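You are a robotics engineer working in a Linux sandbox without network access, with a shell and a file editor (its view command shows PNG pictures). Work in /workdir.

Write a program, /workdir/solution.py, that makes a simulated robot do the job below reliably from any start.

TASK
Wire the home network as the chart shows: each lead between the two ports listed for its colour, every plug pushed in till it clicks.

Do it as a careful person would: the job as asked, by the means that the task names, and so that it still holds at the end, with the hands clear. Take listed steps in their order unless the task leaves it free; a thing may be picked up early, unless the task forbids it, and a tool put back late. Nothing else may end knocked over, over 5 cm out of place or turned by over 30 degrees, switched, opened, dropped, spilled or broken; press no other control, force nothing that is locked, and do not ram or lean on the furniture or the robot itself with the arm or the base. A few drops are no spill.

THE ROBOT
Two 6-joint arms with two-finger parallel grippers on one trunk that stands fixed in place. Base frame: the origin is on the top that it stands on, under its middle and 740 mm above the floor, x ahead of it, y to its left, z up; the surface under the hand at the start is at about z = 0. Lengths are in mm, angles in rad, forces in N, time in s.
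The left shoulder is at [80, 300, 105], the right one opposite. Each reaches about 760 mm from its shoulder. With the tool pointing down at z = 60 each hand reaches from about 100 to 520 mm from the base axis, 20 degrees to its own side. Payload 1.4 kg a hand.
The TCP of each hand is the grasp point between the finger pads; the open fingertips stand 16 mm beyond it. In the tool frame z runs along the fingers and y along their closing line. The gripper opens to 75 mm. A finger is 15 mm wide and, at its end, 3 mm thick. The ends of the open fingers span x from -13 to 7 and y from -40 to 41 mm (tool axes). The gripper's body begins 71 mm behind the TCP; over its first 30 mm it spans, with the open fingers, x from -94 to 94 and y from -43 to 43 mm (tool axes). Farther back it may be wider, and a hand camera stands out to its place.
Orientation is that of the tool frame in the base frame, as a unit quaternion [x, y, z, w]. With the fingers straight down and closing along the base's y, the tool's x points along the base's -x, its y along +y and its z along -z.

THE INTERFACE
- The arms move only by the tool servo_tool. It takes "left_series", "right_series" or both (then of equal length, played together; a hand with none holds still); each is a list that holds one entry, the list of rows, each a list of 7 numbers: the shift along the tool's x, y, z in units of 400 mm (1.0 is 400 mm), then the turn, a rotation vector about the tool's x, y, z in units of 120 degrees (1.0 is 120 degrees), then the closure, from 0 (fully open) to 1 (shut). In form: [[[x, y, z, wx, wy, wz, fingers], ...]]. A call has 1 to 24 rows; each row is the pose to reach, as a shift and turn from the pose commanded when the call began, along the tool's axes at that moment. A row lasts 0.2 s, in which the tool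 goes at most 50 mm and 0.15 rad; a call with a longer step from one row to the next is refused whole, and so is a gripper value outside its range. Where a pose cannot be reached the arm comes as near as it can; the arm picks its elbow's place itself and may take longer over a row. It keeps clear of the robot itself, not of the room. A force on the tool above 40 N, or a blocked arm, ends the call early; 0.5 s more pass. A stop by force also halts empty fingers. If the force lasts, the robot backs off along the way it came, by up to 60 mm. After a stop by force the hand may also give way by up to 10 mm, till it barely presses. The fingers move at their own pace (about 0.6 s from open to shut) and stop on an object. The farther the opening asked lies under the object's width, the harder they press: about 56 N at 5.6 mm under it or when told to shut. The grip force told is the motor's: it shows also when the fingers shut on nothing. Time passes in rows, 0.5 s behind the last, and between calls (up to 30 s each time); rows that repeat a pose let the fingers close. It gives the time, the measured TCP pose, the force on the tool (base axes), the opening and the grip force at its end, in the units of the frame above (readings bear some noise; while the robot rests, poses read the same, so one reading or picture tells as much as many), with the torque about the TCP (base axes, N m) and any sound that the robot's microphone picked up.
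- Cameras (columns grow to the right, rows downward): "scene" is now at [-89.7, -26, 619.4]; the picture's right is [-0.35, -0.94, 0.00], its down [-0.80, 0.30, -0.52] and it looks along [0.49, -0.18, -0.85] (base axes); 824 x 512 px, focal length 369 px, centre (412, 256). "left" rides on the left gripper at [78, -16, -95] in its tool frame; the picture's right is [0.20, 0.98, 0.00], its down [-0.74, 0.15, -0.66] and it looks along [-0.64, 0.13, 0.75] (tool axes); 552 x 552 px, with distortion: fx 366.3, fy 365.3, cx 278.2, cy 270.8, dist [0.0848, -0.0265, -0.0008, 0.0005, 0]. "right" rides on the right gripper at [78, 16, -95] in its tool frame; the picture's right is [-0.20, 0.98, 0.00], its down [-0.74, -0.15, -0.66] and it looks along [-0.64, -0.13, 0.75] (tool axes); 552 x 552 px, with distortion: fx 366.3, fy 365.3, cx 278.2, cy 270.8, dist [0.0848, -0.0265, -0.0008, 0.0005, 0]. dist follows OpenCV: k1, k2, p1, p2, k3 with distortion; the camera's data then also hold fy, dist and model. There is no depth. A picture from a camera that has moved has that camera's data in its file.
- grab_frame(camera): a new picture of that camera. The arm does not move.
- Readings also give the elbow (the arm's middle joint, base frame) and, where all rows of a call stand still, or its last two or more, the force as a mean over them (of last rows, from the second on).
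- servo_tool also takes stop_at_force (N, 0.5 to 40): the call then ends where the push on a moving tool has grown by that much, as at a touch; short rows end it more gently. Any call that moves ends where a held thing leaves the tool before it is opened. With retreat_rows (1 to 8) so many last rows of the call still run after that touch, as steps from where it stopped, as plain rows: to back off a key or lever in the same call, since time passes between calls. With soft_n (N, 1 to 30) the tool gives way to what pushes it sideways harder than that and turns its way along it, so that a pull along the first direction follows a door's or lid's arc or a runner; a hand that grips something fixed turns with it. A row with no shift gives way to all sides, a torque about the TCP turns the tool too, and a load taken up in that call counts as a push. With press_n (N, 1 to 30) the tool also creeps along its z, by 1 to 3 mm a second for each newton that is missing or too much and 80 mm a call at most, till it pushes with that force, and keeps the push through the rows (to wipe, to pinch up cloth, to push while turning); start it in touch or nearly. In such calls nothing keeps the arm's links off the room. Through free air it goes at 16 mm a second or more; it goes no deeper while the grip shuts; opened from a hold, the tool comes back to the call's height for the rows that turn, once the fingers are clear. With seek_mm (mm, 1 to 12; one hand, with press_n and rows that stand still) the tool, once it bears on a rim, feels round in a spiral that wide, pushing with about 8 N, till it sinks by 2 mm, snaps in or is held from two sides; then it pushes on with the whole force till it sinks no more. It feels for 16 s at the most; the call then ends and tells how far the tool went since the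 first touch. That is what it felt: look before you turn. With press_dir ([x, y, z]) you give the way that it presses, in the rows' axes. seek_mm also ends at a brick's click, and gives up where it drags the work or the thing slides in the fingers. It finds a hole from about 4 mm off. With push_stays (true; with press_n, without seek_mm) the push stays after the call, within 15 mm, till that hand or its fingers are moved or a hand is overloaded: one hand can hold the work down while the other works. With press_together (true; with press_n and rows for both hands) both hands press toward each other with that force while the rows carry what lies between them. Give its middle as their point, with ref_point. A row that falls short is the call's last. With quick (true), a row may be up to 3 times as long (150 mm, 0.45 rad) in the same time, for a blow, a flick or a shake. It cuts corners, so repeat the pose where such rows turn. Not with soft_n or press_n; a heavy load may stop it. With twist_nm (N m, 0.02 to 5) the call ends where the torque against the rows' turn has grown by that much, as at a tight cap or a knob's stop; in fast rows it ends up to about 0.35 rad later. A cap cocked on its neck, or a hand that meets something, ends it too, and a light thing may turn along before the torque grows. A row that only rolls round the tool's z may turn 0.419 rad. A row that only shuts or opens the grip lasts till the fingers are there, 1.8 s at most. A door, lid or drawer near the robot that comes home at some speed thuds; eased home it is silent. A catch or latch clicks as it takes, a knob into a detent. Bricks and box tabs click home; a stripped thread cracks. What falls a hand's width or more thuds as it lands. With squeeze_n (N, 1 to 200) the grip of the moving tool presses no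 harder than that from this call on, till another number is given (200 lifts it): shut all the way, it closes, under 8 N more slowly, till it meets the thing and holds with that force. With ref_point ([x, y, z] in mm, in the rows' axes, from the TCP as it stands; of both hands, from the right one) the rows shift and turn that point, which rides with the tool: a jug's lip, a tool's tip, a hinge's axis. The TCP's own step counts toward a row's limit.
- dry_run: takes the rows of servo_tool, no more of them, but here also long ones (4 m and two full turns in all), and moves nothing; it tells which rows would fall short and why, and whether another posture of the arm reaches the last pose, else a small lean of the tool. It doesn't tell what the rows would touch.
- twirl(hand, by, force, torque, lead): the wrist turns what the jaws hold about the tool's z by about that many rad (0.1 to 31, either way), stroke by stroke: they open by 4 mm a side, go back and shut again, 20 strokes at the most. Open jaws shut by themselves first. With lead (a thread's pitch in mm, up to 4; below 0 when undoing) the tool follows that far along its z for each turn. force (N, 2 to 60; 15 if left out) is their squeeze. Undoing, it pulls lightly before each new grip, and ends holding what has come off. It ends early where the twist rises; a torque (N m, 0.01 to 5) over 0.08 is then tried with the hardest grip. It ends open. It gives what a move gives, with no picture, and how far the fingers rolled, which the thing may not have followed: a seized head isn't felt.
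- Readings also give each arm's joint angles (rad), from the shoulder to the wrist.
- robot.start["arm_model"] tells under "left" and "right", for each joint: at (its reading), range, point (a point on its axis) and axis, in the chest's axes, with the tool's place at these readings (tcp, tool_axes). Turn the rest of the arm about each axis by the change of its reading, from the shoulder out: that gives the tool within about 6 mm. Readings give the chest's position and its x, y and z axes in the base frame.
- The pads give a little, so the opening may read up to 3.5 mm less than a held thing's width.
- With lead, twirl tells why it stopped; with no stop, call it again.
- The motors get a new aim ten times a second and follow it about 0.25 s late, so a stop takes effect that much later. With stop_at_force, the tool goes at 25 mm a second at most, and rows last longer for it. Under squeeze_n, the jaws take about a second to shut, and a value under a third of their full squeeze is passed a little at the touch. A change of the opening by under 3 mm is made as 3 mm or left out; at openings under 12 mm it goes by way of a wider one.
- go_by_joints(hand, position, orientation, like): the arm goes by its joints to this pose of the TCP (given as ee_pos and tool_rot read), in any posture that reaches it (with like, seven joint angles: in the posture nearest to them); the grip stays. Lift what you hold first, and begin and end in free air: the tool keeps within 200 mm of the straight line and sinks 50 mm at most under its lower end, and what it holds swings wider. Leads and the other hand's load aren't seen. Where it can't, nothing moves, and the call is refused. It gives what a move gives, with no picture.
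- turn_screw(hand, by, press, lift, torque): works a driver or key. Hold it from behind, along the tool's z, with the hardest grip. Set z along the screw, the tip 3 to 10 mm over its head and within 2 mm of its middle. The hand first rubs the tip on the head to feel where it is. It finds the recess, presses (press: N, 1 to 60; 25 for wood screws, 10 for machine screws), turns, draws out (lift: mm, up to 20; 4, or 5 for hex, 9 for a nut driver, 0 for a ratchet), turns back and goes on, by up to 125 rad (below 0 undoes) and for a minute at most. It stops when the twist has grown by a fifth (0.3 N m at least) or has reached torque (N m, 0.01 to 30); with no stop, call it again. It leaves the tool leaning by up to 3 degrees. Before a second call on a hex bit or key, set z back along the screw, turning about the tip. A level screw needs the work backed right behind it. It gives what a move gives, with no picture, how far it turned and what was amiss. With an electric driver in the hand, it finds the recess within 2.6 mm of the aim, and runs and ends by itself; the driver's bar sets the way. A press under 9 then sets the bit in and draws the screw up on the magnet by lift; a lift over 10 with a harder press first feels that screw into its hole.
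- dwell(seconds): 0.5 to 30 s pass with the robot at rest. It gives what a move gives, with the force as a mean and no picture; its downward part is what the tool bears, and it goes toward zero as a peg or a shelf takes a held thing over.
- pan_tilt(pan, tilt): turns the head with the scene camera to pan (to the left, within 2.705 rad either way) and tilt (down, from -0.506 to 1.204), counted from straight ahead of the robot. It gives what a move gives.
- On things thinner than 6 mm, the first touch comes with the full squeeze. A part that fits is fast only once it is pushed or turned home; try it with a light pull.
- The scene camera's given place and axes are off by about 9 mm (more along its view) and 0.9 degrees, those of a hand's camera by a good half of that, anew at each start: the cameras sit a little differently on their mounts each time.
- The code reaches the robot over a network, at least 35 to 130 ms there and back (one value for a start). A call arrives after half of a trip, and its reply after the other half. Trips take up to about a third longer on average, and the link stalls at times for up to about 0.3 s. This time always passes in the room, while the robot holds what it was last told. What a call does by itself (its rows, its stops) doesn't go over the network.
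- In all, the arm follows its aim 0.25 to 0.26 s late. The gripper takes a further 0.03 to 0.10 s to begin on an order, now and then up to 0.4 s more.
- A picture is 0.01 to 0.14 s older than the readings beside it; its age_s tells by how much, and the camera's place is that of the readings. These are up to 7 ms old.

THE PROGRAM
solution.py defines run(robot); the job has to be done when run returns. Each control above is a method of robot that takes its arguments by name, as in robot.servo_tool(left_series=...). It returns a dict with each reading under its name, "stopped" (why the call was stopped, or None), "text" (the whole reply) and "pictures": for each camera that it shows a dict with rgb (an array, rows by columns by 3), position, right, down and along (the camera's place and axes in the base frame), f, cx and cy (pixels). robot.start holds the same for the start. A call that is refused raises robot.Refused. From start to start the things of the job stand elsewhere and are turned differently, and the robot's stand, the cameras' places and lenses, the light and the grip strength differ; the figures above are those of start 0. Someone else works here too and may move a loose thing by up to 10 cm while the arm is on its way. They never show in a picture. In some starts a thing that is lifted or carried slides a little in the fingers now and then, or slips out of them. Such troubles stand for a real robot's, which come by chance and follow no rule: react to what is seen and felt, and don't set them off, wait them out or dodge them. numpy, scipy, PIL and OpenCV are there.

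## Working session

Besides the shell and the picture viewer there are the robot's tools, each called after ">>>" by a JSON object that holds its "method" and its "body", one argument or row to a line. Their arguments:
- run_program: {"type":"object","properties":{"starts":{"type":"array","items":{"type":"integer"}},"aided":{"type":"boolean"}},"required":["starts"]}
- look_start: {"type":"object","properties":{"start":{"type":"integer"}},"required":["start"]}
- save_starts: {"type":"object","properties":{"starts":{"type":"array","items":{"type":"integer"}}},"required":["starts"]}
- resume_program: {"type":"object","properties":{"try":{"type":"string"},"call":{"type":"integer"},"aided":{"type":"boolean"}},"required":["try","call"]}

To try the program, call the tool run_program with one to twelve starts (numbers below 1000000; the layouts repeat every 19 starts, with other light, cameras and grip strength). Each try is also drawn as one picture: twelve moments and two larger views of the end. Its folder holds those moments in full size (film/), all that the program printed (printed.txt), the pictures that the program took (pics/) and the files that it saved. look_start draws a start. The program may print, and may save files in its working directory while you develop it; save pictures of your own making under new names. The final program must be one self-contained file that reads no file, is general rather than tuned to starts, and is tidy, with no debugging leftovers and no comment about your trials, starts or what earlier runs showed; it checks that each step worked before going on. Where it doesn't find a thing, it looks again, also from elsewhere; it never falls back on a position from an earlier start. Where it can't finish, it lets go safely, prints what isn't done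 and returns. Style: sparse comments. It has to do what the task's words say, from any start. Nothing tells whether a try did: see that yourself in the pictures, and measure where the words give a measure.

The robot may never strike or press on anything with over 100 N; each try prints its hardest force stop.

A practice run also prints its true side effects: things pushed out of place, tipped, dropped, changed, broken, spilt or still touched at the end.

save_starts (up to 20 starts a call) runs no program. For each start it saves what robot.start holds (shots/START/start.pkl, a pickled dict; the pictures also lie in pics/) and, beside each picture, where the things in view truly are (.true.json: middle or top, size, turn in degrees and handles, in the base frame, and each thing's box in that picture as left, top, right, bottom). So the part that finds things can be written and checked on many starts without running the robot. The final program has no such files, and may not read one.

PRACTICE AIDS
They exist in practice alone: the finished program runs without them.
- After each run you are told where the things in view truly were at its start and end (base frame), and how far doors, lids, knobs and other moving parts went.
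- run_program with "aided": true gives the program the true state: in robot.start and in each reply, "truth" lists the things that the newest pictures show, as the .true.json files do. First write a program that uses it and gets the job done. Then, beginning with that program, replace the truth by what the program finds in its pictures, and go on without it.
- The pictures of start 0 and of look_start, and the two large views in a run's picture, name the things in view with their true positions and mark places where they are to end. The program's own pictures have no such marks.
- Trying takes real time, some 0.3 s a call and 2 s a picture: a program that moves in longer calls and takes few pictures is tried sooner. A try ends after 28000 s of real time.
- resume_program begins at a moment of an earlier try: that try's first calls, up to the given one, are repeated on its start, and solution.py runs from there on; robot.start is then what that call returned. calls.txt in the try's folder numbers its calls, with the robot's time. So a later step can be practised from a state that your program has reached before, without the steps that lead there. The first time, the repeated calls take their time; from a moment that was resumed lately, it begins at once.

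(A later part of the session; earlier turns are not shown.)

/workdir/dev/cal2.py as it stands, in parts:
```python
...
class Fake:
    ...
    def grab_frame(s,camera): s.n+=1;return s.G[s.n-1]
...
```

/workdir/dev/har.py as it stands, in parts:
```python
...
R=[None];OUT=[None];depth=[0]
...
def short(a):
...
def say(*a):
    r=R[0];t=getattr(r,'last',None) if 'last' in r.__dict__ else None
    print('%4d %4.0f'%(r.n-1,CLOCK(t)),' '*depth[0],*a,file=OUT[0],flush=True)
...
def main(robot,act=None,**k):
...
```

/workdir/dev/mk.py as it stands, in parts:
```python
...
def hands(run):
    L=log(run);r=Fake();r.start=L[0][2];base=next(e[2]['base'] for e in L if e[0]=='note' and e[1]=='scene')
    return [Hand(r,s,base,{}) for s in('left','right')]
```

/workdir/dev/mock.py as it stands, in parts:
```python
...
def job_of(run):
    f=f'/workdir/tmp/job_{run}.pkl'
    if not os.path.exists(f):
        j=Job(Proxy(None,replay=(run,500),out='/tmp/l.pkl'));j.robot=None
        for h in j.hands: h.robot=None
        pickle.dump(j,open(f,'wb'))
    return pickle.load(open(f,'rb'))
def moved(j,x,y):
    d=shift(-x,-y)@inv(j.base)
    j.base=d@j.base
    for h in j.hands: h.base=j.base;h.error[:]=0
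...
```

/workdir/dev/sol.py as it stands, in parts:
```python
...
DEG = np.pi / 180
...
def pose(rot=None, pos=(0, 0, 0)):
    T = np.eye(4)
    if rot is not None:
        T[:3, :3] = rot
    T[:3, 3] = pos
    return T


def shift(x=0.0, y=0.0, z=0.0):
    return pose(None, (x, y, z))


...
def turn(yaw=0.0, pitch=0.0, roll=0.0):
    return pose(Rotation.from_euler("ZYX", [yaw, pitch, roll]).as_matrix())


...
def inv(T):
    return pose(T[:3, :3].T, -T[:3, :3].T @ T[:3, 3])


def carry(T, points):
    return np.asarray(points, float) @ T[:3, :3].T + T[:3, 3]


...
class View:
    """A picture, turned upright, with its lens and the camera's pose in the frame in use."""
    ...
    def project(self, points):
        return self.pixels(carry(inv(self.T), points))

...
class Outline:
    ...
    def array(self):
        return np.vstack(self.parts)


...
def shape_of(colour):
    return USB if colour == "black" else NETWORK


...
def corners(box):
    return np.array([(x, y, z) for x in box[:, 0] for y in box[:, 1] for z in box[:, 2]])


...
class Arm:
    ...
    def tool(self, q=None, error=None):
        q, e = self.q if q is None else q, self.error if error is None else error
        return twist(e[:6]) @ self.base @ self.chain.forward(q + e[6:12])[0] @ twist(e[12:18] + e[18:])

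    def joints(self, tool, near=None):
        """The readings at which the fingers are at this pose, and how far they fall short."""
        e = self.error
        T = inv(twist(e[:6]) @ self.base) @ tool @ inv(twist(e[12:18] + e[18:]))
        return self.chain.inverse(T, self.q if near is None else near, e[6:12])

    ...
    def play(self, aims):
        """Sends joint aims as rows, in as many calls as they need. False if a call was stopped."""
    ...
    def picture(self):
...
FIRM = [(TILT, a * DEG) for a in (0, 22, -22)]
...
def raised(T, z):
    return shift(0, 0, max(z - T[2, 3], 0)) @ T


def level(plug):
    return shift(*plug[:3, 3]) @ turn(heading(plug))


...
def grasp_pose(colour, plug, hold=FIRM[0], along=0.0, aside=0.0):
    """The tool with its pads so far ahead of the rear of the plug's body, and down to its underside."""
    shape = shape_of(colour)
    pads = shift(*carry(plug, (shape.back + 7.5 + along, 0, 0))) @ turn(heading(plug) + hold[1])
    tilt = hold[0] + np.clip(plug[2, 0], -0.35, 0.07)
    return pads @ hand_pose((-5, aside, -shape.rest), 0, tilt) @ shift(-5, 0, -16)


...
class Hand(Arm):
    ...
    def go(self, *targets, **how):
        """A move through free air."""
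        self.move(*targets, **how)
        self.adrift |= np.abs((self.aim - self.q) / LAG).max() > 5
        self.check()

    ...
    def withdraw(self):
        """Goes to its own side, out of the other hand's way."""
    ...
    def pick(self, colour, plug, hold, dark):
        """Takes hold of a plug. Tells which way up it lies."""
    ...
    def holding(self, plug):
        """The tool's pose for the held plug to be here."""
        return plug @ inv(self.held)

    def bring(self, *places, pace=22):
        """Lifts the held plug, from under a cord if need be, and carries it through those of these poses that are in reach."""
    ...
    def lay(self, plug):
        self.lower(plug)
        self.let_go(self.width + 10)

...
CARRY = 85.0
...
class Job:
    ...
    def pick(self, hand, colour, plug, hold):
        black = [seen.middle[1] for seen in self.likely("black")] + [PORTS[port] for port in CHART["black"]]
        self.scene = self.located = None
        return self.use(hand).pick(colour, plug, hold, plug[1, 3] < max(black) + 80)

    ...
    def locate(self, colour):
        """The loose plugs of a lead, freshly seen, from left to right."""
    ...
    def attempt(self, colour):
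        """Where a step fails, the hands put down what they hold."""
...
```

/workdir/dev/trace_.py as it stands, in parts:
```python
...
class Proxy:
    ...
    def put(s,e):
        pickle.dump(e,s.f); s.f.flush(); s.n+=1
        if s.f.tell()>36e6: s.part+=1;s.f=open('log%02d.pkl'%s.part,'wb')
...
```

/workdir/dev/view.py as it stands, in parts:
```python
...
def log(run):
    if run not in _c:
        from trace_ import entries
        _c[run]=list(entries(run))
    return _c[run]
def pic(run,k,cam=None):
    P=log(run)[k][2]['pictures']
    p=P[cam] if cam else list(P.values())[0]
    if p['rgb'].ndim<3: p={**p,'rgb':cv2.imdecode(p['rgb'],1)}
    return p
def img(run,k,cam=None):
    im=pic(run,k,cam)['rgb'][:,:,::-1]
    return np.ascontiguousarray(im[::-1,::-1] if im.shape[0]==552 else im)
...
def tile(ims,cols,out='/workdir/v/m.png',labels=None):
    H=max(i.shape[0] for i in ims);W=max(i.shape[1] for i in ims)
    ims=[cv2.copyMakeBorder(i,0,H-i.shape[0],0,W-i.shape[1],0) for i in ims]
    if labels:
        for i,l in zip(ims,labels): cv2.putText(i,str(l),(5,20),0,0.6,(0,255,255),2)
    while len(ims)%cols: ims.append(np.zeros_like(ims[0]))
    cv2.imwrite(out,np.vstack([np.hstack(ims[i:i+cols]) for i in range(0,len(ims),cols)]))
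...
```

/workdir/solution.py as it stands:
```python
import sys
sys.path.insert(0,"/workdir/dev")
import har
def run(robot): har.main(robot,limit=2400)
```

```bash
cd /workdir; cat dev/har.py dev/mock.py dev/x39.py dev/build.sh dev/su.py; ls dev | tr '\n' ' '; df -h . | tail -1
```

```text
"""dev harness: logs calls of the skills."""
import sys,functools,pickle,time
sys.path.insert(0,'/workdir/dev')
import sol
from sol import *
from trace_ import Proxy,Handover
R=[None];OUT=[None];depth=[0]
def f6(T): return np.r_[T[:3,3],angles(T)/DEG]
def short(a):
    if isinstance(a,np.ndarray):
        if a.shape==(4,4): return '<'+' '.join('%.1f'%v for v in f6(a)[:3])+' | '+' '.join('%.0f'%v for v in f6(a)[3:])+'>'
        if a.dtype==bool: return f'{a.sum()}/{len(a)}'
        if a.size<10: return '['+' '.join('%.2f'%v for v in a.ravel())+']'
        return '.'
    if isinstance(a,(list,tuple)): return '('+','.join(short(x) for x in a[:6])+')'
    if isinstance(a,dict): return '{'+','.join(f'{short(k)}:{short(v)}' for k,v in a.items())+'}'
    if isinstance(a,Arm): return a.side[0].upper()
    if isinstance(a,(float,np.floating)): return '%.2f'%a
    if isinstance(a,(str,int,bool,np.bool_,np.integer)) or a is None: return str(a)
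    return '.'
_t=[0]
def CLOCK(t):
    _t[0]=(t or {}).get('clock',_t[0]);return _t[0]
def say(*a):
    r=R[0];t=getattr(r,'last',None) if 'last' in r.__dict__ else None
    print('%4d %4.0f'%(r.n-1,CLOCK(t)),' '*depth[0],*a,file=OUT[0],flush=True)
def watch(owner,name,enter=True,after=None,args=True):
    f=getattr(owner,name)
    @functools.wraps(f)
    def g(*a,**k):
        s=name+(' '+' '.join(short(x) for x in a if short(x)!='.') if args else '')
        if enter: say(s)
        depth[0]+=1
        try: r=f(*a,**k)
        except Mishap as e:
            depth[0]-=1;say(name,'MISHAP',e);raise
        depth[0]-=1
        x=after(r,*a,**k) if after else ''
        if x is not None and (not enter or r is not None or x): say((name if enter else s),'->',short(r),x)
        return r
    setattr(owner,name,g)
def fit_note(r,view,colour,*a,**k):
    R[0].put(('plug',getattr(view,'k',0),dict(T=view.T,P=r[0],colour=colour)))
def after_play(r,a,aims):
    reply=R[0].last;t=reply['text']
    if not r: return 'STOP '+str(reply['stopped'])[:150]
    if 'out of reach' in t: return 'SHORT '+t[max(0,t.find('short')-80):][:200].replace('\n',' ')
    if reply.get('heard') and reply['heard']!='snap': return 'heard '+str(reply['heard'])
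def after_look(v,arm,learn=True):
    R[0].put(('note',v.k,dict(T=v.T,mount=arm.mount,width=arm.width,side=arm.side,placed=v.placed,held=arm.held,tool=arm.tool())))
    return None if v.placed else 'NOT PLACED'
def after_picture(v,arm): v.k=R[0].n-1
def start(robot,**k):
    R[0]=robot=Proxy(robot,**k);OUT[0]=open('trace.txt','w')
    watch(Arm,'play',False,after_play,False);watch(sol,'fit_plug',False,fit_note,False)
    watch(Surroundings,'fingers',False,lambda r,s,*a:'COVERED' if s.covered else '',False)
    watch(Arm,'look',False,after_look);watch(Arm,'picture',False,after_picture);watch(Arm,'align',False,lambda r,a:'REFUSED' if a.adrift else '')
    watch(Arm,'shut',False,lambda r,a,s:'w %.1f z %.1f'%(a.width,a.tips()));watch(Arm,'bear_down',False,lambda r,a,s:'w %.1f z %.1f'%(a.width,a.tips()));watch(Hand,'pinch');watch(sol,'cord_shift',False)
    ft=Arm.feel_table
    def feel(a): z=a.tips();ft(a);say('table %.1f -> %.1f'%(z,a.tips()))
    Arm.feel_table=feel
    held=lambda r,a,*x,**k:'held '+short(turn(0,-TILT)@DOWN@shift(-5,0,-16)@a.held) if a.held is not None else ''
    watch(Hand,'pick');watch(Hand,'hover',False,lambda r,h,c,*a:robot.put(('plug',r[0].k,dict(T=r[0].T,P=r[1],colour=c,final=1))));watch(Hand,'gauge',False,held);watch(Hand,'refit',False,held);watch(sol,'latch_up',False,None,False);watch(Job,'latch_side');watch(Hand,'flank');watch(Hand,'descend',False,lambda r,*a:None if r else 'LANDED',False)
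    for n in('lay','plug_in','push_home','roll'): watch(Hand,n)
    watch(Hand,'rock',False,lambda r,a,*x,**k:str(np.round((a.aim-a.q)[3]*1000))+' snap'*a.clicked)
    watch(Hand,'offset',False);watch(sol,'shortfall',False,lambda r,v,*a:'k=%d'%v.k)
    for n in('locate','move_plug','clear','plug_end','turn_over','inspect','mend','put_down'): watch(Job,n)
    def seen(r,job):
        if hasattr(job.scene,'k'): return None
        job.scene.k=0;robot.put(('note','scene',dict(T=job.head,k=robot.n-1,base=job.base)));return 'k=%d'%(robot.n-2)
    watch(Job,'overview',False,seen);watch(Job,'crossed',False,lambda r,*a:'' if r else None);watch(Job,'fetch');watch(Hand,'retake');watch(Job,'cord',False,lambda r,*a:'%d %s'%(len(r)*STEP,short(r[-1,:2])))
    for n in EXTRA: watch(*n)
    return robot
EXTRA=[]
def main(robot,act=None,**k):
    robot=start(robot,**k);job=None
    try:
        job=Job(robot)
        try: (act or Job.run)(job)
        except Handover:
            print('TIME LIMIT')
            for h in job.hands:
                if h.held is not None: h.let_go(h.width+10)
        job.overview()
    finally:
        if job: print('plugged',len(job.plugged),'failures',{k:v for k,v in job.failures.items() if v},'cpu %.0f'%time.process_time(),'clock %.0f'%_t[0])
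import pickle,os
from trace_ import Proxy
from sol import *
def job_of(run):
    f=f'/workdir/tmp/job_{run}.pkl'
    if not os.path.exists(f):
        j=Job(Proxy(None,replay=(run,500),out='/tmp/l.pkl'));j.robot=None
        for h in j.hands: h.robot=None
        pickle.dump(j,open(f,'wb'))
    return pickle.load(open(f,'rb'))
def moved(j,x,y):
    d=shift(-x,-y)@inv(j.base)
    j.base=d@j.base
    for h in j.hands: h.base=j.base;h.error[:]=0
def empty(j):
    j.scene=1;j.maps={c:np.zeros(GRID.shape[:2],np.float32) for c in CHART};j.loose={c:[] for c in CHART}
import har
from har import *
def act(job):
    o=inv(job.base)[:2,3]
    job.wire('orange' if o[0]>475 else 'red',2)
    c='yellow' if o[0]>475 else 'orange'
    with job.attempt(c):
        P=job.locate(c);job.fetch(c,P[0],P[1])
    job.wire('purple',1)
    with job.attempt('purple'): job.fetch('purple',None,None)
    ways=Job.ways
    Job.ways=lambda s,c,p,holds,y:ways(s,c,p,[h for h in holds if h not in FIRM],y)
    job.wire('purple',2)
def run(robot): har.main(robot,act,limit=900)
cd /workdir; cat src/*.py > dev/sol.py; python3 dev/lint.py
# python3 su.py RUN [from] [count] [colour]: one line per pick; runs of clean insertions are folded
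import sys,re,glob
run=sys.argv[1];a=int(sys.argv[2]) if len(sys.argv)>2 else 0;n=int(sys.argv[3]) if len(sys.argv)>3 else 40;only=sys.argv[4] if len(sys.argv)>4 else None
def P(s):
    v=[float(x) for x in s.replace('|','').split()];return '<%.0f %.0f %.0f|%.0f %.0f>'%tuple(v[:5])
out=[];cur=None;prev=False
for l in open(glob.glob(f'/workdir/runs/{run}*')[0]+'/trace.txt'):
    w=l.split()
    if len(w)<3 or not w[0].isdigit(): continue
    k=int(w[0]);m=re.findall(r'<(.*?)>',l)
    if 'MISHAP' in l:
        if not prev and out: out[-1]+=' !!'+w[2]+':'+l.split('MISHAP')[1].strip().replace('the ','').replace('plug ','')[:16]
        prev=True;continue
    prev=False
    if w[2]=='pick' and w[3] in 'LR':
        h=re.search(r'\(([-\d.]+),([-\d.]+)\)',l).groups()
        out.append(f'{k} {w[4]} {w[3]} {P(m[0])}'+(' light' if float(h[0])<.3 else '')+(' h%.0f'%(float(h[1])*57.3) if float(h[1]) else '')+(' ANY' if 'ANY' in l else ''))
    elif w[2]=='fetch' and w[3]!='->': out.append(f'{k} {w[3]} FETCH '+(P(m[0]) if m else ''))
    elif not out: continue
    elif w[2]=='fingers':
        v=w[4].strip('()').split(',');out[-1]+=(' at%s'%v[0] if v[0]!='3' else '')+(' shallow' if v[1] not in('0','False') else '')+(' room%.1f'%float(v[4]) if float(v[4])<4 else '')+(' COV' if 'COV' in l else '')
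    elif 'LANDED' in l: out[-1]+=' L'
    elif w[2]=='shut':
        if w[4]!='20': out[-1]+=' w'+w[-3]+('@%.0f'%float(w[-1]) if abs(float(w[-1]))>3 else '')
    elif w[2]=='bear_down': out[-1]+=' BEAR'+w[-3]
    elif w[2]=='retake' and w[3] in 'LR': out[-1]+=' RETAKE'+P(m[-1])
    elif w[2]=='crossed': out[-1]+=' [next CROSSED]'
    elif w[2]=='offset': out[-1]+=','
    elif w[2]=='pick' and w[3]=='->' and w[4]!='0': out[-1]+=' '+['','SIDE','INV'][int(w[4])]
    elif w[2] in('lay','roll') and w[3] in 'LR': out[-1]+=f' {w[2]}{P(m[-1])}'
    elif w[2]=='plug_in' and w[3] in 'LR': out[-1]+=' > '+w[4][:2]+w[5][:3]
    elif w[2]=='rock': out[-1]+='*' if 'snap' in l else '.'
    elif w[2]=='push_home' and w[3] in 'LR': out[-1]+=' push'
    elif w[2]=='flank' and w[3]=='->': out[-1]+=' flank'+w[4]
    elif w[2]=='mend' and 'MIS' not in l: out[-1]+=' MEND '+w[3][:2]+w[4][:3]
    elif w[2]=='play' and 'STOP' in l: out[-1]+=' STOP'
    elif w[2]=='play' and 'heard' in l: out[-1]+=' ('+l.split('heard')[1].strip()[:14]+')'
    elif w[2]=='shortfall' and w[7] not in('0.00','None') and float(w[7])>1.5: out[-1]+=f' short:{w[4][:2]}{w[5][:3]}={w[7]}'
res=[]
for o in out:
    o=re.sub(r',{2,3}\.,(?=[.*]*\*)','',o)
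    if int(o.split()[0])<a or only and only not in o: continue
    g=re.fullmatch(r'(\d+) (\w+) [LR] <[^>]*>(?: h\S+| at\S+| COV| ANY)* w\S+ (?:> (\w+)\.*\*|(lay)<[^>]*>)',o)
    if g and not only:
        s=g[2][:3]+'>'+(g[3] or 'lay')
        if res and res[-1].startswith('ok'): res[-1]+=' '+s
        else: res.append('ok '+g[1]+' '+s)
    else: res.append(o)
print('\n'.join(res[:n]))
__pycache__ an1.py an10.py an11.py an12.py an13.py an14.py an15.py an16.py an17.py an18.py an2.py an20.py an21.py an22.py an23.py an24.py an25.py an26.py an3.pkl an3.py an31.py an32.py an33.py an36.py an36b.py an37.py an4.py an40.py an41.py an5.py an6.py an7.py an8.py an9.py ba.pkl ba.py ba2.py base.py build.sh cal.py cal2.py cam.py cu.py cv.py e1.py e2.py ed.py exp.py exp2.py exp3.py fb.py fin.py fing.py first.py har.py hov.py hv.py ins.py la.py lat.py latch.py latv.py lay19.py lg.py lint.py mis.sh mk.py mk_c.py mock.py mont.py ov.py ov2.py pf.py pl.py pv.py reach.py rect.py rm2.py rows.pkl rp.py rs.py sc.py seat_t.py sh.py sheet.py sheet2.py side_t.py sol.py sol034.py sol037.py src_old1 src_old10 src_old8 src_old9 st_a.pkl st_b.pkl st_c.pkl state.pkl su.py sur.py t1.py t2.py t3.py t4.py tc.py tr.sh trace_.py tz.py view.py vk.py x30.py x31.py x32.py x35.py x36.py x38.py x39.py /dev/vda        252G   11G   71G  13% /
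```

```bash
cd /workdir; sh dev/build.sh; cp dev/sol.py solution.py; cd dev; cat lay19.py; python3 lay19.py
```

```text
from view import *
from sol import *
O={0:(504,1),1:(407,42),2:(445,107),3:(503,39),4:(410,146),5:(434,45),6:(441,135),7:(434,47),8:(490,113),9:(453,33),10:(457,47),11:(492,99),12:(505,85),13:(457,53),14:(484,58),15:(493,11),16:(493,58),17:(449,39),18:(494,98)}
ims=[];s=0.5
x,y=np.meshgrid(np.arange(30,-360,-1/s),np.arange(380,-540,-1/s),indexing='ij')
for k in range(19):
    v=View(pickle.load(open(f'/workdir/shots/{k}/start.pkl','rb'))['pictures']['scene']);v.T=shift(-O[k][0],-O[k][1])@v.told
    uv=v.project(np.dstack([x,y,0*x+4])).astype(np.float32)
    ims.append(np.clip(cv2.remap(v.rgb,uv,None,cv2.INTER_CUBIC),0,255)[...,::-1].astype(np.uint8))
tile(ims,3,labels=list(map(str,range(19))))
```

View /workdir/v/m.png

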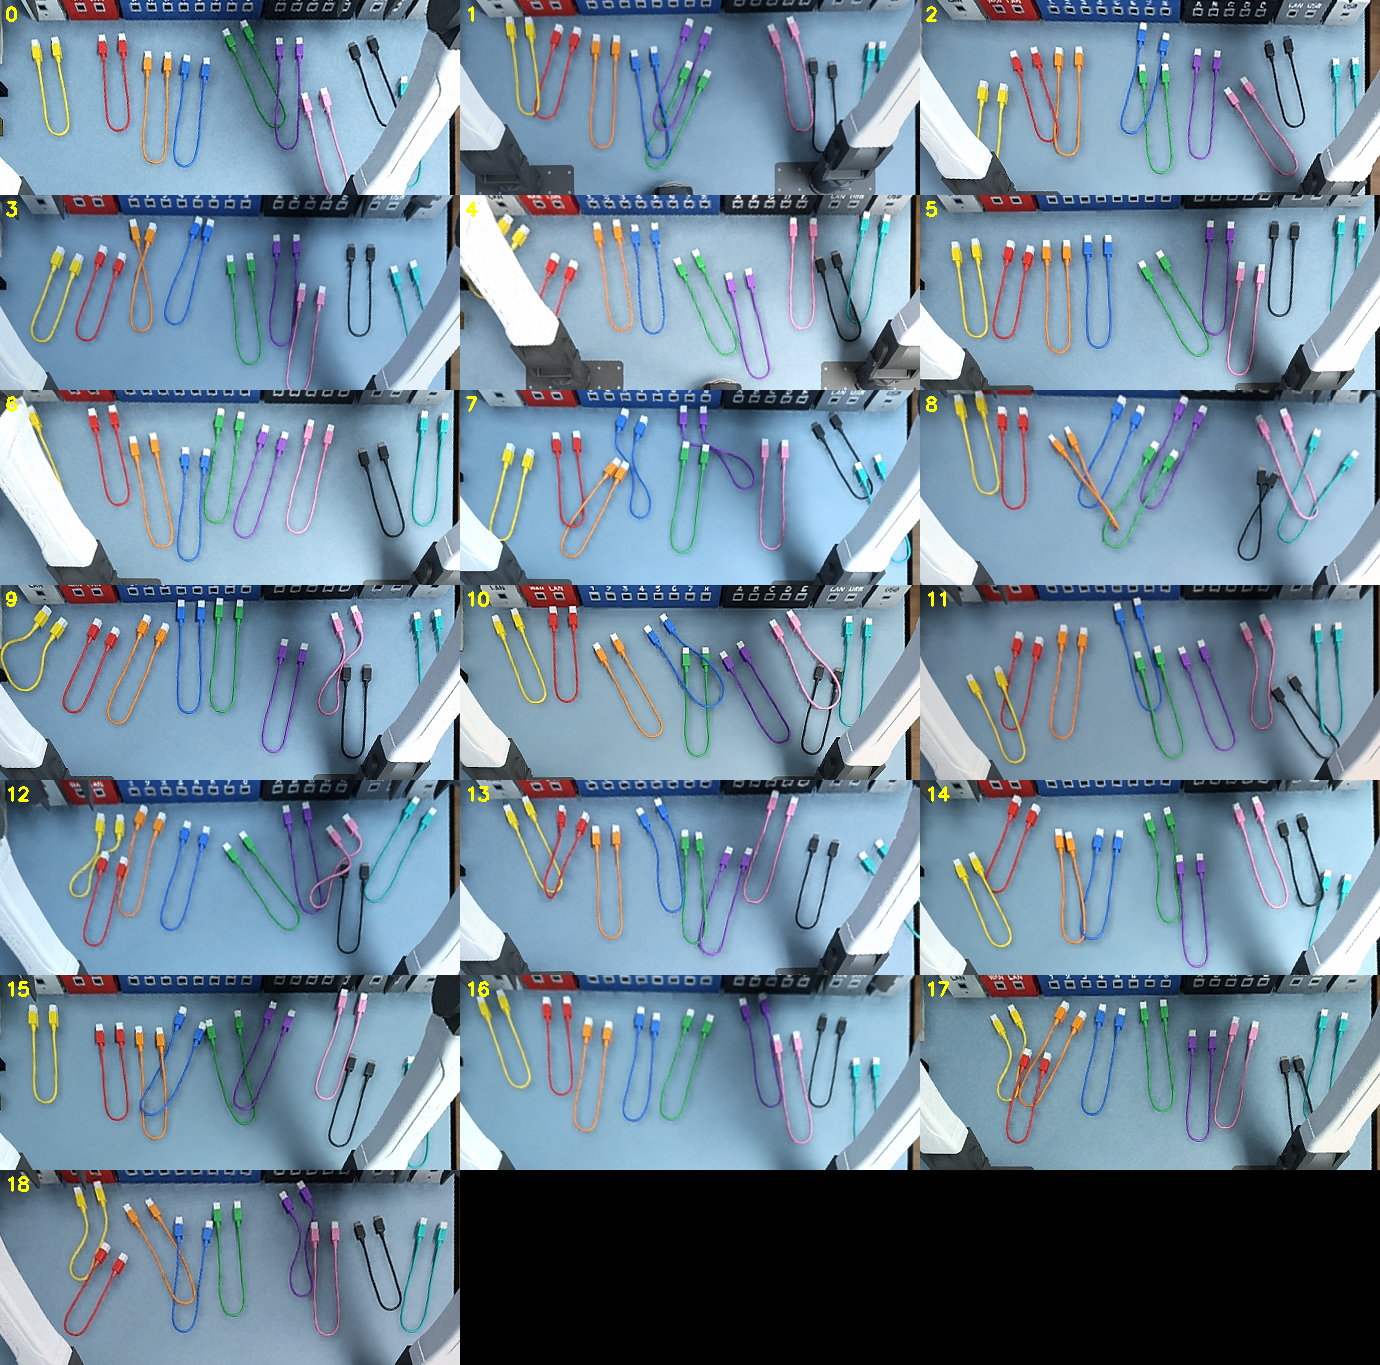

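>>> {"method": "run_program", "body": {
  "starts": [95]
}}

```text
start 95: the program ran to its end; ended at 1288 s after 740 calls; force stops 0; side effects: none; picture: runs/042_start95/film.png
truly, at the start (base frame, mm): red patch lead middle [334.0, 148.0, 3.0]; red plug middle [429.0, 173.0, 6.0], turned -87.0 degrees; red plug middle [431.0, 133.0, 6.0], turned -87.0 degrees; yellow patch lead middle [327.0, 272.0, 3.0]; yellow plug middle [419.0, 305.0, 6.0], turned -83.0 degrees; yellow plug middle [424.0, 265.0, 6.0], turned -83.0 degrees; green patch lead middle [349.0, -147.0, 3.0]; green plug middle [441.0, -82.0, 6.0], turned -65.0 degrees; green plug middle [458.0, -118.0, 6.0], turned -65.0 degrees; orange patch lead middle [284.0, 70.0, 3.0]; orange plug middle [396.0, 84.0, 6.0], turned -93.0 degrees; orange plug middle [394.0, 44.0, 6.0], turned -93.0 degrees; blue patch lead middle [275.0, 3.0, 3.0]; blue plug middle [388.0, 8.0, 6.0], turned -98.0 degrees; blue plug middle [383.0, -32.0, 6.0], turned -98.0 degrees; pink patch lead middle [210.0, -282.0, 3.0]
truly, at the end (base frame, mm): red patch lead middle [384.0, 245.0, 17.0]; red plug middle [478.0, 282.0, 28.0], turned -89.0 degrees; red plug middle [478.0, 208.0, 28.0], turned -91.0 degrees; yellow patch lead middle [384.0, 137.0, 17.0]; yellow plug middle [478.0, 172.0, 28.0], turned -90.0 degrees; yellow plug middle [478.0, 103.0, 28.0], turned -91.0 degrees; green patch lead middle [438.0, -62.0, 28.0]; green plug middle [478.0, 41.0, 28.0], turned -90.0 degrees; green plug middle [478.0, -208.0, 28.0], turned -92.0 degrees; orange patch lead middle [377.0, -84.0, 20.0]; orange plug middle [478.0, 9.0, 28.0], turned -90.0 degrees; orange plug middle [478.0, -178.0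, 28.0], turned -91.0 degrees; blue patch lead middle [389.0, -148.0, 21.0]; blue plug middle [478.0, -22.0, 28.0], turned -88.0 degrees; blue plug middle [478.0, -270.0, 28.0], turned -92.0 degrees; pink patch lead middle [389.0, -177.0, 19.0]
```

```bash
cd /workdir/dev; cat trace_.py view.py; cat > an42.py <<'E'
from mock import *
import time
j=job_of('041_start76')
NOSE_HOLD=pose(np.array([[0,0,-1],[0,-1,0],[-1,0,0.]]),(5,0,0))
held=inv(grasp_pose('red',np.eye(4),along=3))
def room(h,T):
    q,s=h.joints(T,h.chain.at)
    if s>0.5:
        for q0 in ([0.6,1.2,1.0,0,1.56,0],[-0.6,1.2,1.0,0,1.56,0]):
            q,s=h.joints(T,np.array(q0))
            if s<0.5: break
    return -1 if s>0.5 else np.minimum(q-h.chain.limits[:,0],h.chain.limits[:,1]-q).min()
moved(j,0,0)
H,G=j.hands
t=time.time()
for pitch in (15,30):
  for x in (260,320,380):
    print('pitch',pitch,'x',x)
    for y in range(-200,351,100):
        s=''
        for yaw in range(-40,-141,-20):
            S=shift(x,y,110)@turn(yaw*DEG,-pitch*DEG)
            r=[room(H,S@inv(held))]+[min(room(G,S@NOSE_HOLD@shift(0,0,-b)@turn(a*DEG)) for b in (0,40)) for a in (-90,0,90)]
            s+=' %4d:'%yaw+''.join('-' if v<0.05 else str(min(9,int(v*10))) for v in r)
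        print('%5d'%y,s)
print(time.time()-t)
E
python3 an42.py
```

```text
import pickle,time,sys,glob,numpy as np
np.set_printoptions(precision=2,suppress=True,linewidth=220)
class Handover(BaseException): pass
def entries(run):
    for name in sorted(glob.glob(sorted(glob.glob(f'/workdir/runs/{run}*'),key=len)[0]+'/log*.pkl')):
        f=open(name,'rb')
        try:
            while 1: yield pickle.load(f)
        except (EOFError,pickle.UnpicklingError): pass
def unpack(r):
    import cv2
    if r.get('pictures'): r={**r,'pictures':{c:{**p,'rgb':cv2.imdecode(p['rgb'],1) if p['rgb'].ndim<3 else p['rgb']} for c,p in r['pictures'].items()}}
    return r
class Proxy:
    """replay=(run,n): the first n calls are answered from that run's log; stop=True raises Handover after them."""
    def __init__(s,robot,replay=None,stop=False,out='log00.pkl',limit=2000):
        s.limit=limit;s.part=0
        s._r=robot; s.Refused=robot.Refused if robot else ZeroDivisionError; s.calls=0; s.n=0; s.upto=0; s.stop=stop; s.off=0
        if replay:
            s.src=entries(replay[0]); s.start=next(s.src)[2]; s.upto=replay[1]
        else: s.start=robot.start
        s.f=open(out,'wb'); s.put(('start',None,s.start))
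    def put(s,e):
        pickle.dump(e,s.f); s.f.flush(); s.n+=1
        if s.f.tell()>36e6: s.part+=1;s.f=open('log%02d.pkl'%s.part,'wb')
    def __getattr__(s,name):
        def call(**kw):
            if s.calls<s.upto:
                e=next(s.src)
                while e[0] in('plug','note'): e=next(s.src)
                if e[0]!=name: raise SystemExit(f'REPLAY DIVERGED at call {s.calls+1}: {e[0]} vs {name}')
                if e[1]!=kw and not s.off: s.off=1; print('REPLAY ARGS DIFFER at call',s.calls+1)
                s.calls+=1; s.put(e)
                if 'refused' in e[2]: raise s.Refused(e[2]['refused'])
                s.last=unpack(e[2]); return s.last
            if s.stop:
                s.stop=False; print('HANDOVER'); raise Handover()
            s.calls+=1
            try: r=getattr(s._r,name)(**kw)
            except s.Refused as x: s.put((name,kw,{'refused':str(x)})); raise
            s.last=r
            rr=dict(r)
            if r.get('clock',0)>s.limit: s.limit=1e9;raise Handover()
            if rr.get('pictures'):
                import cv2
                rr['pictures']={c:{**p,'rgb':cv2.imencode('.png',p['rgb'],[cv2.IMWRITE_PNG_COMPRESSION,1])[1]} for c,p in r['pictures'].items()}
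            s.put((name,kw,rr))
            return r
        return call
import cv2,numpy as np,sys,glob,pickle
import os
_c={}
def log(run):
    if run not in _c:
        from trace_ import entries
        _c[run]=list(entries(run))
    return _c[run]
def pic(run,k,cam=None):
    P=log(run)[k][2]['pictures']
    p=P[cam] if cam else list(P.values())[0]
    if p['rgb'].ndim<3: p={**p,'rgb':cv2.imdecode(p['rgb'],1)}
    return p
def img(run,k,cam=None):
    im=pic(run,k,cam)['rgb'][:,:,::-1]
    return np.ascontiguousarray(im[::-1,::-1] if im.shape[0]==552 else im)
def crop(im,x,y,w,h,s):
    return cv2.resize(im[y:y+h,x:x+w],None,fx=s,fy=s,interpolation=cv2.INTER_CUBIC)
def tile(ims,cols,out='/workdir/v/m.png',labels=None):
    H=max(i.shape[0] for i in ims);W=max(i.shape[1] for i in ims)
    ims=[cv2.copyMakeBorder(i,0,H-i.shape[0],0,W-i.shape[1],0) for i in ims]
    if labels:
        for i,l in zip(ims,labels): cv2.putText(i,str(l),(5,20),0,0.6,(0,255,255),2)
    while len(ims)%cols: ims.append(np.zeros_like(ims[0]))
    cv2.imwrite(out,np.vstack([np.hstack(ims[i:i+cols]) for i in range(0,len(ims),cols)]))
if __name__=='__main__':
    run=sys.argv[1];cols=int(sys.argv[2]);sc=float(sys.argv[3]);ks=[]
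    for a in sys.argv[4:]:
        if '-' in a: lo,hi=map(int,a.split('-')); ks+=[k for k in range(lo,min(hi+1,len(log(run)))) if log(run)[k][2].get('pictures')]
        else: ks.append(int(a))
    ims=[img(run,k) for k in ks]
    ims=[cv2.resize(i,None,fx=sc*552/i.shape[1],fy=sc*552/i.shape[1],interpolation=cv2.INTER_AREA) for i in ims]
    tile(ims,cols,labels=ks)
pitch 15 x 260
 -200   -40:9---  -60:9---  -80:9--- -100:9--- -120:5-22 -140:--1-
 -100   -40:9---  -60:9---  -80:9--2 -100:9-32 -120:5-10 -140:0-1-
    0   -40:7---  -60:7-11  -80:8-32 -100:8033 -120:4021 -140:-220
  100   -40:5---  -60:6-22  -80:7154 -100:4355 -120:1343 -140:-553
  200   -40:5---  -60:5-33  -80:3276 -100:0485 -120:-584 -140:-782
  300   -40:3---  -60:1-44  -80:-387 -100:-495 -120:-594 -140:-782
pitch 15 x 320
 -200   -40:9---  -60:9---  -80:9--- -100:7--0 -120:1-22 -140:--11
 -100   -40:9---  -60:9---  -80:9--1 -100:8-32 -120:3-22 -140:--1-
    0   -40:8---  -60:8---  -80:9-22 -100:7155 -120:2132 -140:-231
  100   -40:6---  -60:7-22  -80:7-44 -100:4367 -120:0454 -140:-663
  200   -40:6---  -60:7-32  -80:4165 -100:1396 -120:-595 -140:-693
  300   -40:6---  -60:3-4-  -80:0277 -100:-495 -120:-594 -140:-693
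pitch 15 x 380
 -200   -40:9---  -60:9---  -80:9--- -100:5--1 -120:--32 -140:--22
 -100   -40:9---  -60:9---  -80:9--- -100:6-22 -120:0144 -140:-121
    0   -40:9---  -60:9---  -80:9-22 -100:5154 -120:0354 -140:-343
  100   -40:8---  -60:9-0-  -80:7-43 -100:3287 -120:-475 -140:-574
  200   -40:7---  -60:8-2-  -80:4155 -100:0396 -120:-495 -140:-693
  300   -40:8---  -60:4---  -80:1264 -100:-396 -120:-594 -140:-693
pitch 30 x 260
 -200   -40:9---  -60:9---  -80:9--- -100:8-01 -120:6-44 -140:--32
 -100   -40:8---  -60:7---  -80:7-33 -100:7-55 -120:5243 -140:-232
    0   -40:4---  -60:4-33  -80:5-65 -100:6165 -120:4353 -140:-553
  100   -40:3---  -60:3-55  -80:5-76 -100:4387 -120:-675 -140:-882
  200   -40:3---  -60:4-65  -80:2088 -100:-396 -120:-694 -140:-891
  300   -40:2---  -60:----  -80:-198 -100:-496 -120:-693 -140:-891
pitch 30 x 320
 -200   -40:9---  -60:9---  -80:9--- -100:8-22 -120:5-55 -140:-243
 -100   -40:8---  -60:8---  -80:9-33 -100:6-55 -120:5154 -140:-343
    0   -40:5---  -60:5-10  -80:7-55 -100:5-87 -120:2465 -140:-564
  100   -40:3---  -60:4-43  -80:5-66 -100:4298 -120:-595 -140:-793
  200   -40:3---  -60:5-52  -80:3-87 -100:-397 -120:-595 -140:-892
  300   -40:5---  -60:2---  -80:-065 -100:-396 -120:-694 -140:-881
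pitch 30 x 380
 -200   -40:9---  -60:9---  -80:9--- -100:7-33 -120:--55 -140:-155
 -100   -40:9---  -60:9---  -80:9-21 -100:6-55 -120:2077 -140:-354
    0   -40:6---  -60:7---  -80:7-55 -100:5-76 -120:-387 -140:-675
  100   -40:5---  -60:6-0-  -80:5-65 -100:3198 -120:-496 -140:-694
  200   -40:4---  -60:5---  -80:4-76 -100:-298 -120:-595 -140:-793
  300   -40:6---  -60:4---  -80:---- -100:-357 -120:-575 -140:-642
11.917442083358765
```

```bash
cd /workdir/dev; cat > x42.py <<'E'
import har
from har import *
NOSE_ON=pose(np.array([[0,0,-1],[0,-1,0],[-1,0,0.]]),(5,0,0))
def trial(job,colour,k,y):
    H,G=job.hands[k],job.hands[1-k];s=1-2*k
    P=job.locate(colour)[k]
    job.pick(H,colour,P,FIRM[0])
    S=shift(-150,y,110)@turn(-s*80*DEG,-30*DEG)
    H.bring(raised(level(P),CARRY),S);H.go(H.holding(S),settle=True)
    S=H.tool()@H.held
    G.opening=36
    at=lambda a,b:S@NOSE_ON@shift(0,0,-b)@turn(s*a*DEG)
    q=G.joints(shift(0,0,90)@at(90,90),G.chain.at)
    say('short',q[1]);G.play([q[0]])
    for a in (0,45,90):
        G.go(at(a,40),settle=True);v=G.picture();say('G pic',a,v.k,short(inv(at(a,40))@G.tool()));R[0].put(('note',v.k,dict(T=v.T,S=S,H=H.tool(),width=H.width,colour=colour)))
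        v=H.picture();say('H pic',v.k)
    R[0].grab_frame(camera='scene')
    for a in (90,0):
        G.go(at(a,40))
        rows=G.rows([G.joints(at(a,b))[0] for b in (30,20,15,10,5,0,-5,-10,-20,-30)])
        say(R[0].dry_run(**{G.side+'_series':[rows]})['text'])
        G.go(at(a,15),pace=5,settle=True);v=G.picture();say('G pic',a,v.k,short(inv(at(a,15))@G.tool()));R[0].put(('note',v.k,dict(T=v.T,S=S,H=H.tool(),width=H.width,colour=colour)))
        v=H.picture();say('H pic',v.k)
    G.go(at(0,50),shift(0,0,90)@at(90,90));G.play([G.chain.at]);G.withdraw()
    H.bring(raised(level(P),CARRY));H.lay(level(P))
def act(job):
    for a in (('orange',0,60),('black',1,-230)):
        with job.attempt(a[0]): trial(job,*a)
def run(robot): har.main(robot,act,limit=900)
E
printf 'import sys\nsys.path.insert(0,"/workdir/dev")\nfrom x42 import run\n' > ../solution.py
```

```text
(no output)
```

>>> {"method": "run_program", "body": {
  "starts": [3]
}}

```text
start 3: the program ran to its end; ended at 226 s after 120 calls; force stops 0; side effects: none; picture: runs/043_start3/film.png
truly, at the start (base frame, mm): red patch lead middle [300.0, 239.0, 3.0]; red plug middle [397.0, 226.0, 6.0], turned -110.0 degrees; red plug middle [384.0, 188.0, 6.0], turned -110.0 degrees; yellow patch lead middle [298.0, 328.0, 3.0]; yellow plug middle [395.0, 312.0, 6.0], turned -111.0 degrees; yellow plug middle [380.0, 275.0, 6.0], turned -111.0 degrees; green patch lead middle [272.0, -71.0, 3.0]; green plug middle [380.0, -38.0, 6.0], turned -83.0 degrees; green plug middle [385.0, -78.0, 6.0], turned -83.0 degrees; orange patch lead middle [337.0, 143.0, 4.0]; orange plug middle [447.0, 154.0, 7.0], turned 102.0 degrees; orange plug middle [443.0, 126.0, 6.0], turned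 73.0 degrees; blue patch lead middle [349.0, 57.0, 3.0]; blue plug middle [457.0, 35.0, 6.0], turned -111.0 degrees; blue plug middle [452.0, 10.0, 6.0], turned -107.0 degrees; pink patch lead middle [213.0, -183.0, 3.0]
truly, at the end (base frame, mm): red patch lead middle [300.0, 239.0, 3.0]; red plug middle [397.0, 226.0, 6.0], turned -110.0 degrees; red plug middle [384.0, 188.0, 6.0], turned -110.0 degrees; yellow patch lead middle [298.0, 328.0, 3.0]; yellow plug middle [395.0, 312.0, 6.0], turned -111.0 degrees; yellow plug middle [380.0, 275.0, 6.0], turned -111.0 degrees; green patch lead middle [272.0, -71.0, 3.0]; green plug middle [380.0, -38.0, 6.0], turned -83.0 degrees; green plug middle [385.0, -78.0, 6.0], turned -83.0 degrees; orange patch lead middle [335.0, 143.0, 5.0]; orange plug middle [446.0, 155.0, 7.0], turned 99.0 degrees; orange plug middle [418.0, 71.0, 6.0], turned 47.0 degrees; blue patch lead middle [349.0, 57.0, 3.0]; blue plug middle [457.0, 35.0, 6.0], turned -110.0 degrees; blue plug middle [452.0, 10.0, 6.0], turned -107.0 degrees; pink patch lead middle [213.0, -183.0, 3.0]
plugged 0 failures {} cpu 39 clock 218
```

```bash
cd /workdir; grep -v fit_plug runs/043*/trace.txt | cut -c1-600 | tail -60
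```

```text
   3    4   align L -> None 
  93   33   align R -> None 
 144   58  locate orange
 146   58   overview  -> None k=145
 167   58  locate -> (<-20.7 115.9 10.3 | 12 -7 -0>,<-23.3 75.4 5.5 | -17 -2 0>) 
 167   58  pick L orange <-20.7 115.9 10.3 | 12 -7 -0> (0.52,0.00) False
 172   58   fingers -> (3,False,1.75,21.30,2.12) 
 174   72   table -0.9 -> -0.4
 177   72   latch_up -> 0.25 
 180   76   shut L 4 -> None w 13.8 z 0.5
 182   79   shut L 20 -> None w 13.4 z 0.5
 185   79   refit L -> (<-19.8 117.3 9.3 | 13 -6 0>,0.73) held <32.7 0.2 9.1 | -0 -6 0>
 185   79   latch_up -> 0.26 
 185   79  pick -> 2 
 188   88  short 0.0011229700984327915
 192   88  G pic 0 192 <2.0 -1.8 1.8 | 0 0 0>
 194   88  H pic 194
 196   88  G pic 45 196 <-0.1 -0.6 0.5 | -0 0 0>
 198   88  H pic 198
 200   88  G pic 90 200 <-1.4 2.3 -0.5 | -1 -0 0>
 202   88  H pic 202
 205   88  every row is in reach
 207   88  G pic 90 207 <-0.9 0.6 -0.1 | 0 -0 0>
 209   88  H pic 209
 211   88  every row is in reach
 213   88  G pic 0 213 <2.2 -0.5 0.4 | 0 0 0>
 215   88  H pic 215
 220  135  lay L <-20.7 115.9 10.3 | 12 0 0>
 223  140  locate black
 226  140   overview  -> None k=225
 244  140  locate -> (<-55.8 -326.0 1.7 | -1 1 0>,<-56.4 -366.3 2.2 | -1 1 -0>) 
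 244  140  pick R black <-56.4 -366.3 2.2 | -1 1 -0> (0.52,0.00) True
 249  140   fingers -> (3,False,0.00,26.80,5.46) 
 250  153   table -0.3 -> -0.2
 253  153   latch_up -> 0.53 
 256  157   shut R 4 -> None w 15.7 z 0.3
 258  160   shut R 20 -> None w 15.0 z 0.3
 261  160   refit R -> (<-60.6 -364.6 4.4 | 0 0 0>,0.81) held <26.5 0.9 4.4 | 0 -0 0>
 261  160   latch_up -> 0.50 
 261  160  pick -> 0 
 264  168  short 0.009404506498772934
 268  178   align L -> None 
 270  178  G pic 0 270 <5.8 0.5 2.5 | -1 1 0>
 272  178  H pic 272
 274  178  G pic 45 274 <-2.1 -1.4 0.9 | 0 -0 -0>
 276  178  H pic 276
 278  178  G pic 90 278 <0.8 -0.6 1.2 | 1 0 -0>
 280  178  H pic 280
 283  178  every row is in reach
 285  178  G pic 90 285 <-2.0 -2.7 -0.8 | 0 -0 0>
 287  178  H pic 287
 289  178  every row is in reach
 291  178  G pic 0 291 <-2.2 1.8 -1.2 | 0 -0 -0>
 293  178  H pic 293
 298  218  lay R <-56.4 -366.3 2.2 | -1 0 0>
 304  218  overview  -> None k=303
```

```bash
cd /workdir/dev; cat > an43.py <<'E'
from view import *
from sol import *
L=log('043');ims=[];lab=[]
for e in L:
    if e[0]=='note' and 'S' in e[2]:
        k=e[1];d=e[2];v=View(pic('043',k));v.T=d['T'];im=img('043',k).copy()
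        sh=shape_of(d['colour'])
        for p in v.project(carry(d['S'],np.vstack([corners(sh.nose_box),corners(sh.body_box)]))): cv2.circle(im,tuple(np.int32(p)),1,(0,255,0),-1)
        ims.append(im[130:470,100:440]);lab.append(k)
        if k in(207,213,285,291): ims.append(img('043',k+2)[130:470,100:440]);lab.append('H')
ims.append(img('043',203)[100:440,200:540]);ims.append(img('043',281)[100:440,350:690])
tile(ims,4,labels=lab)
E
python3 an43.py
```

```text
(no output)
```

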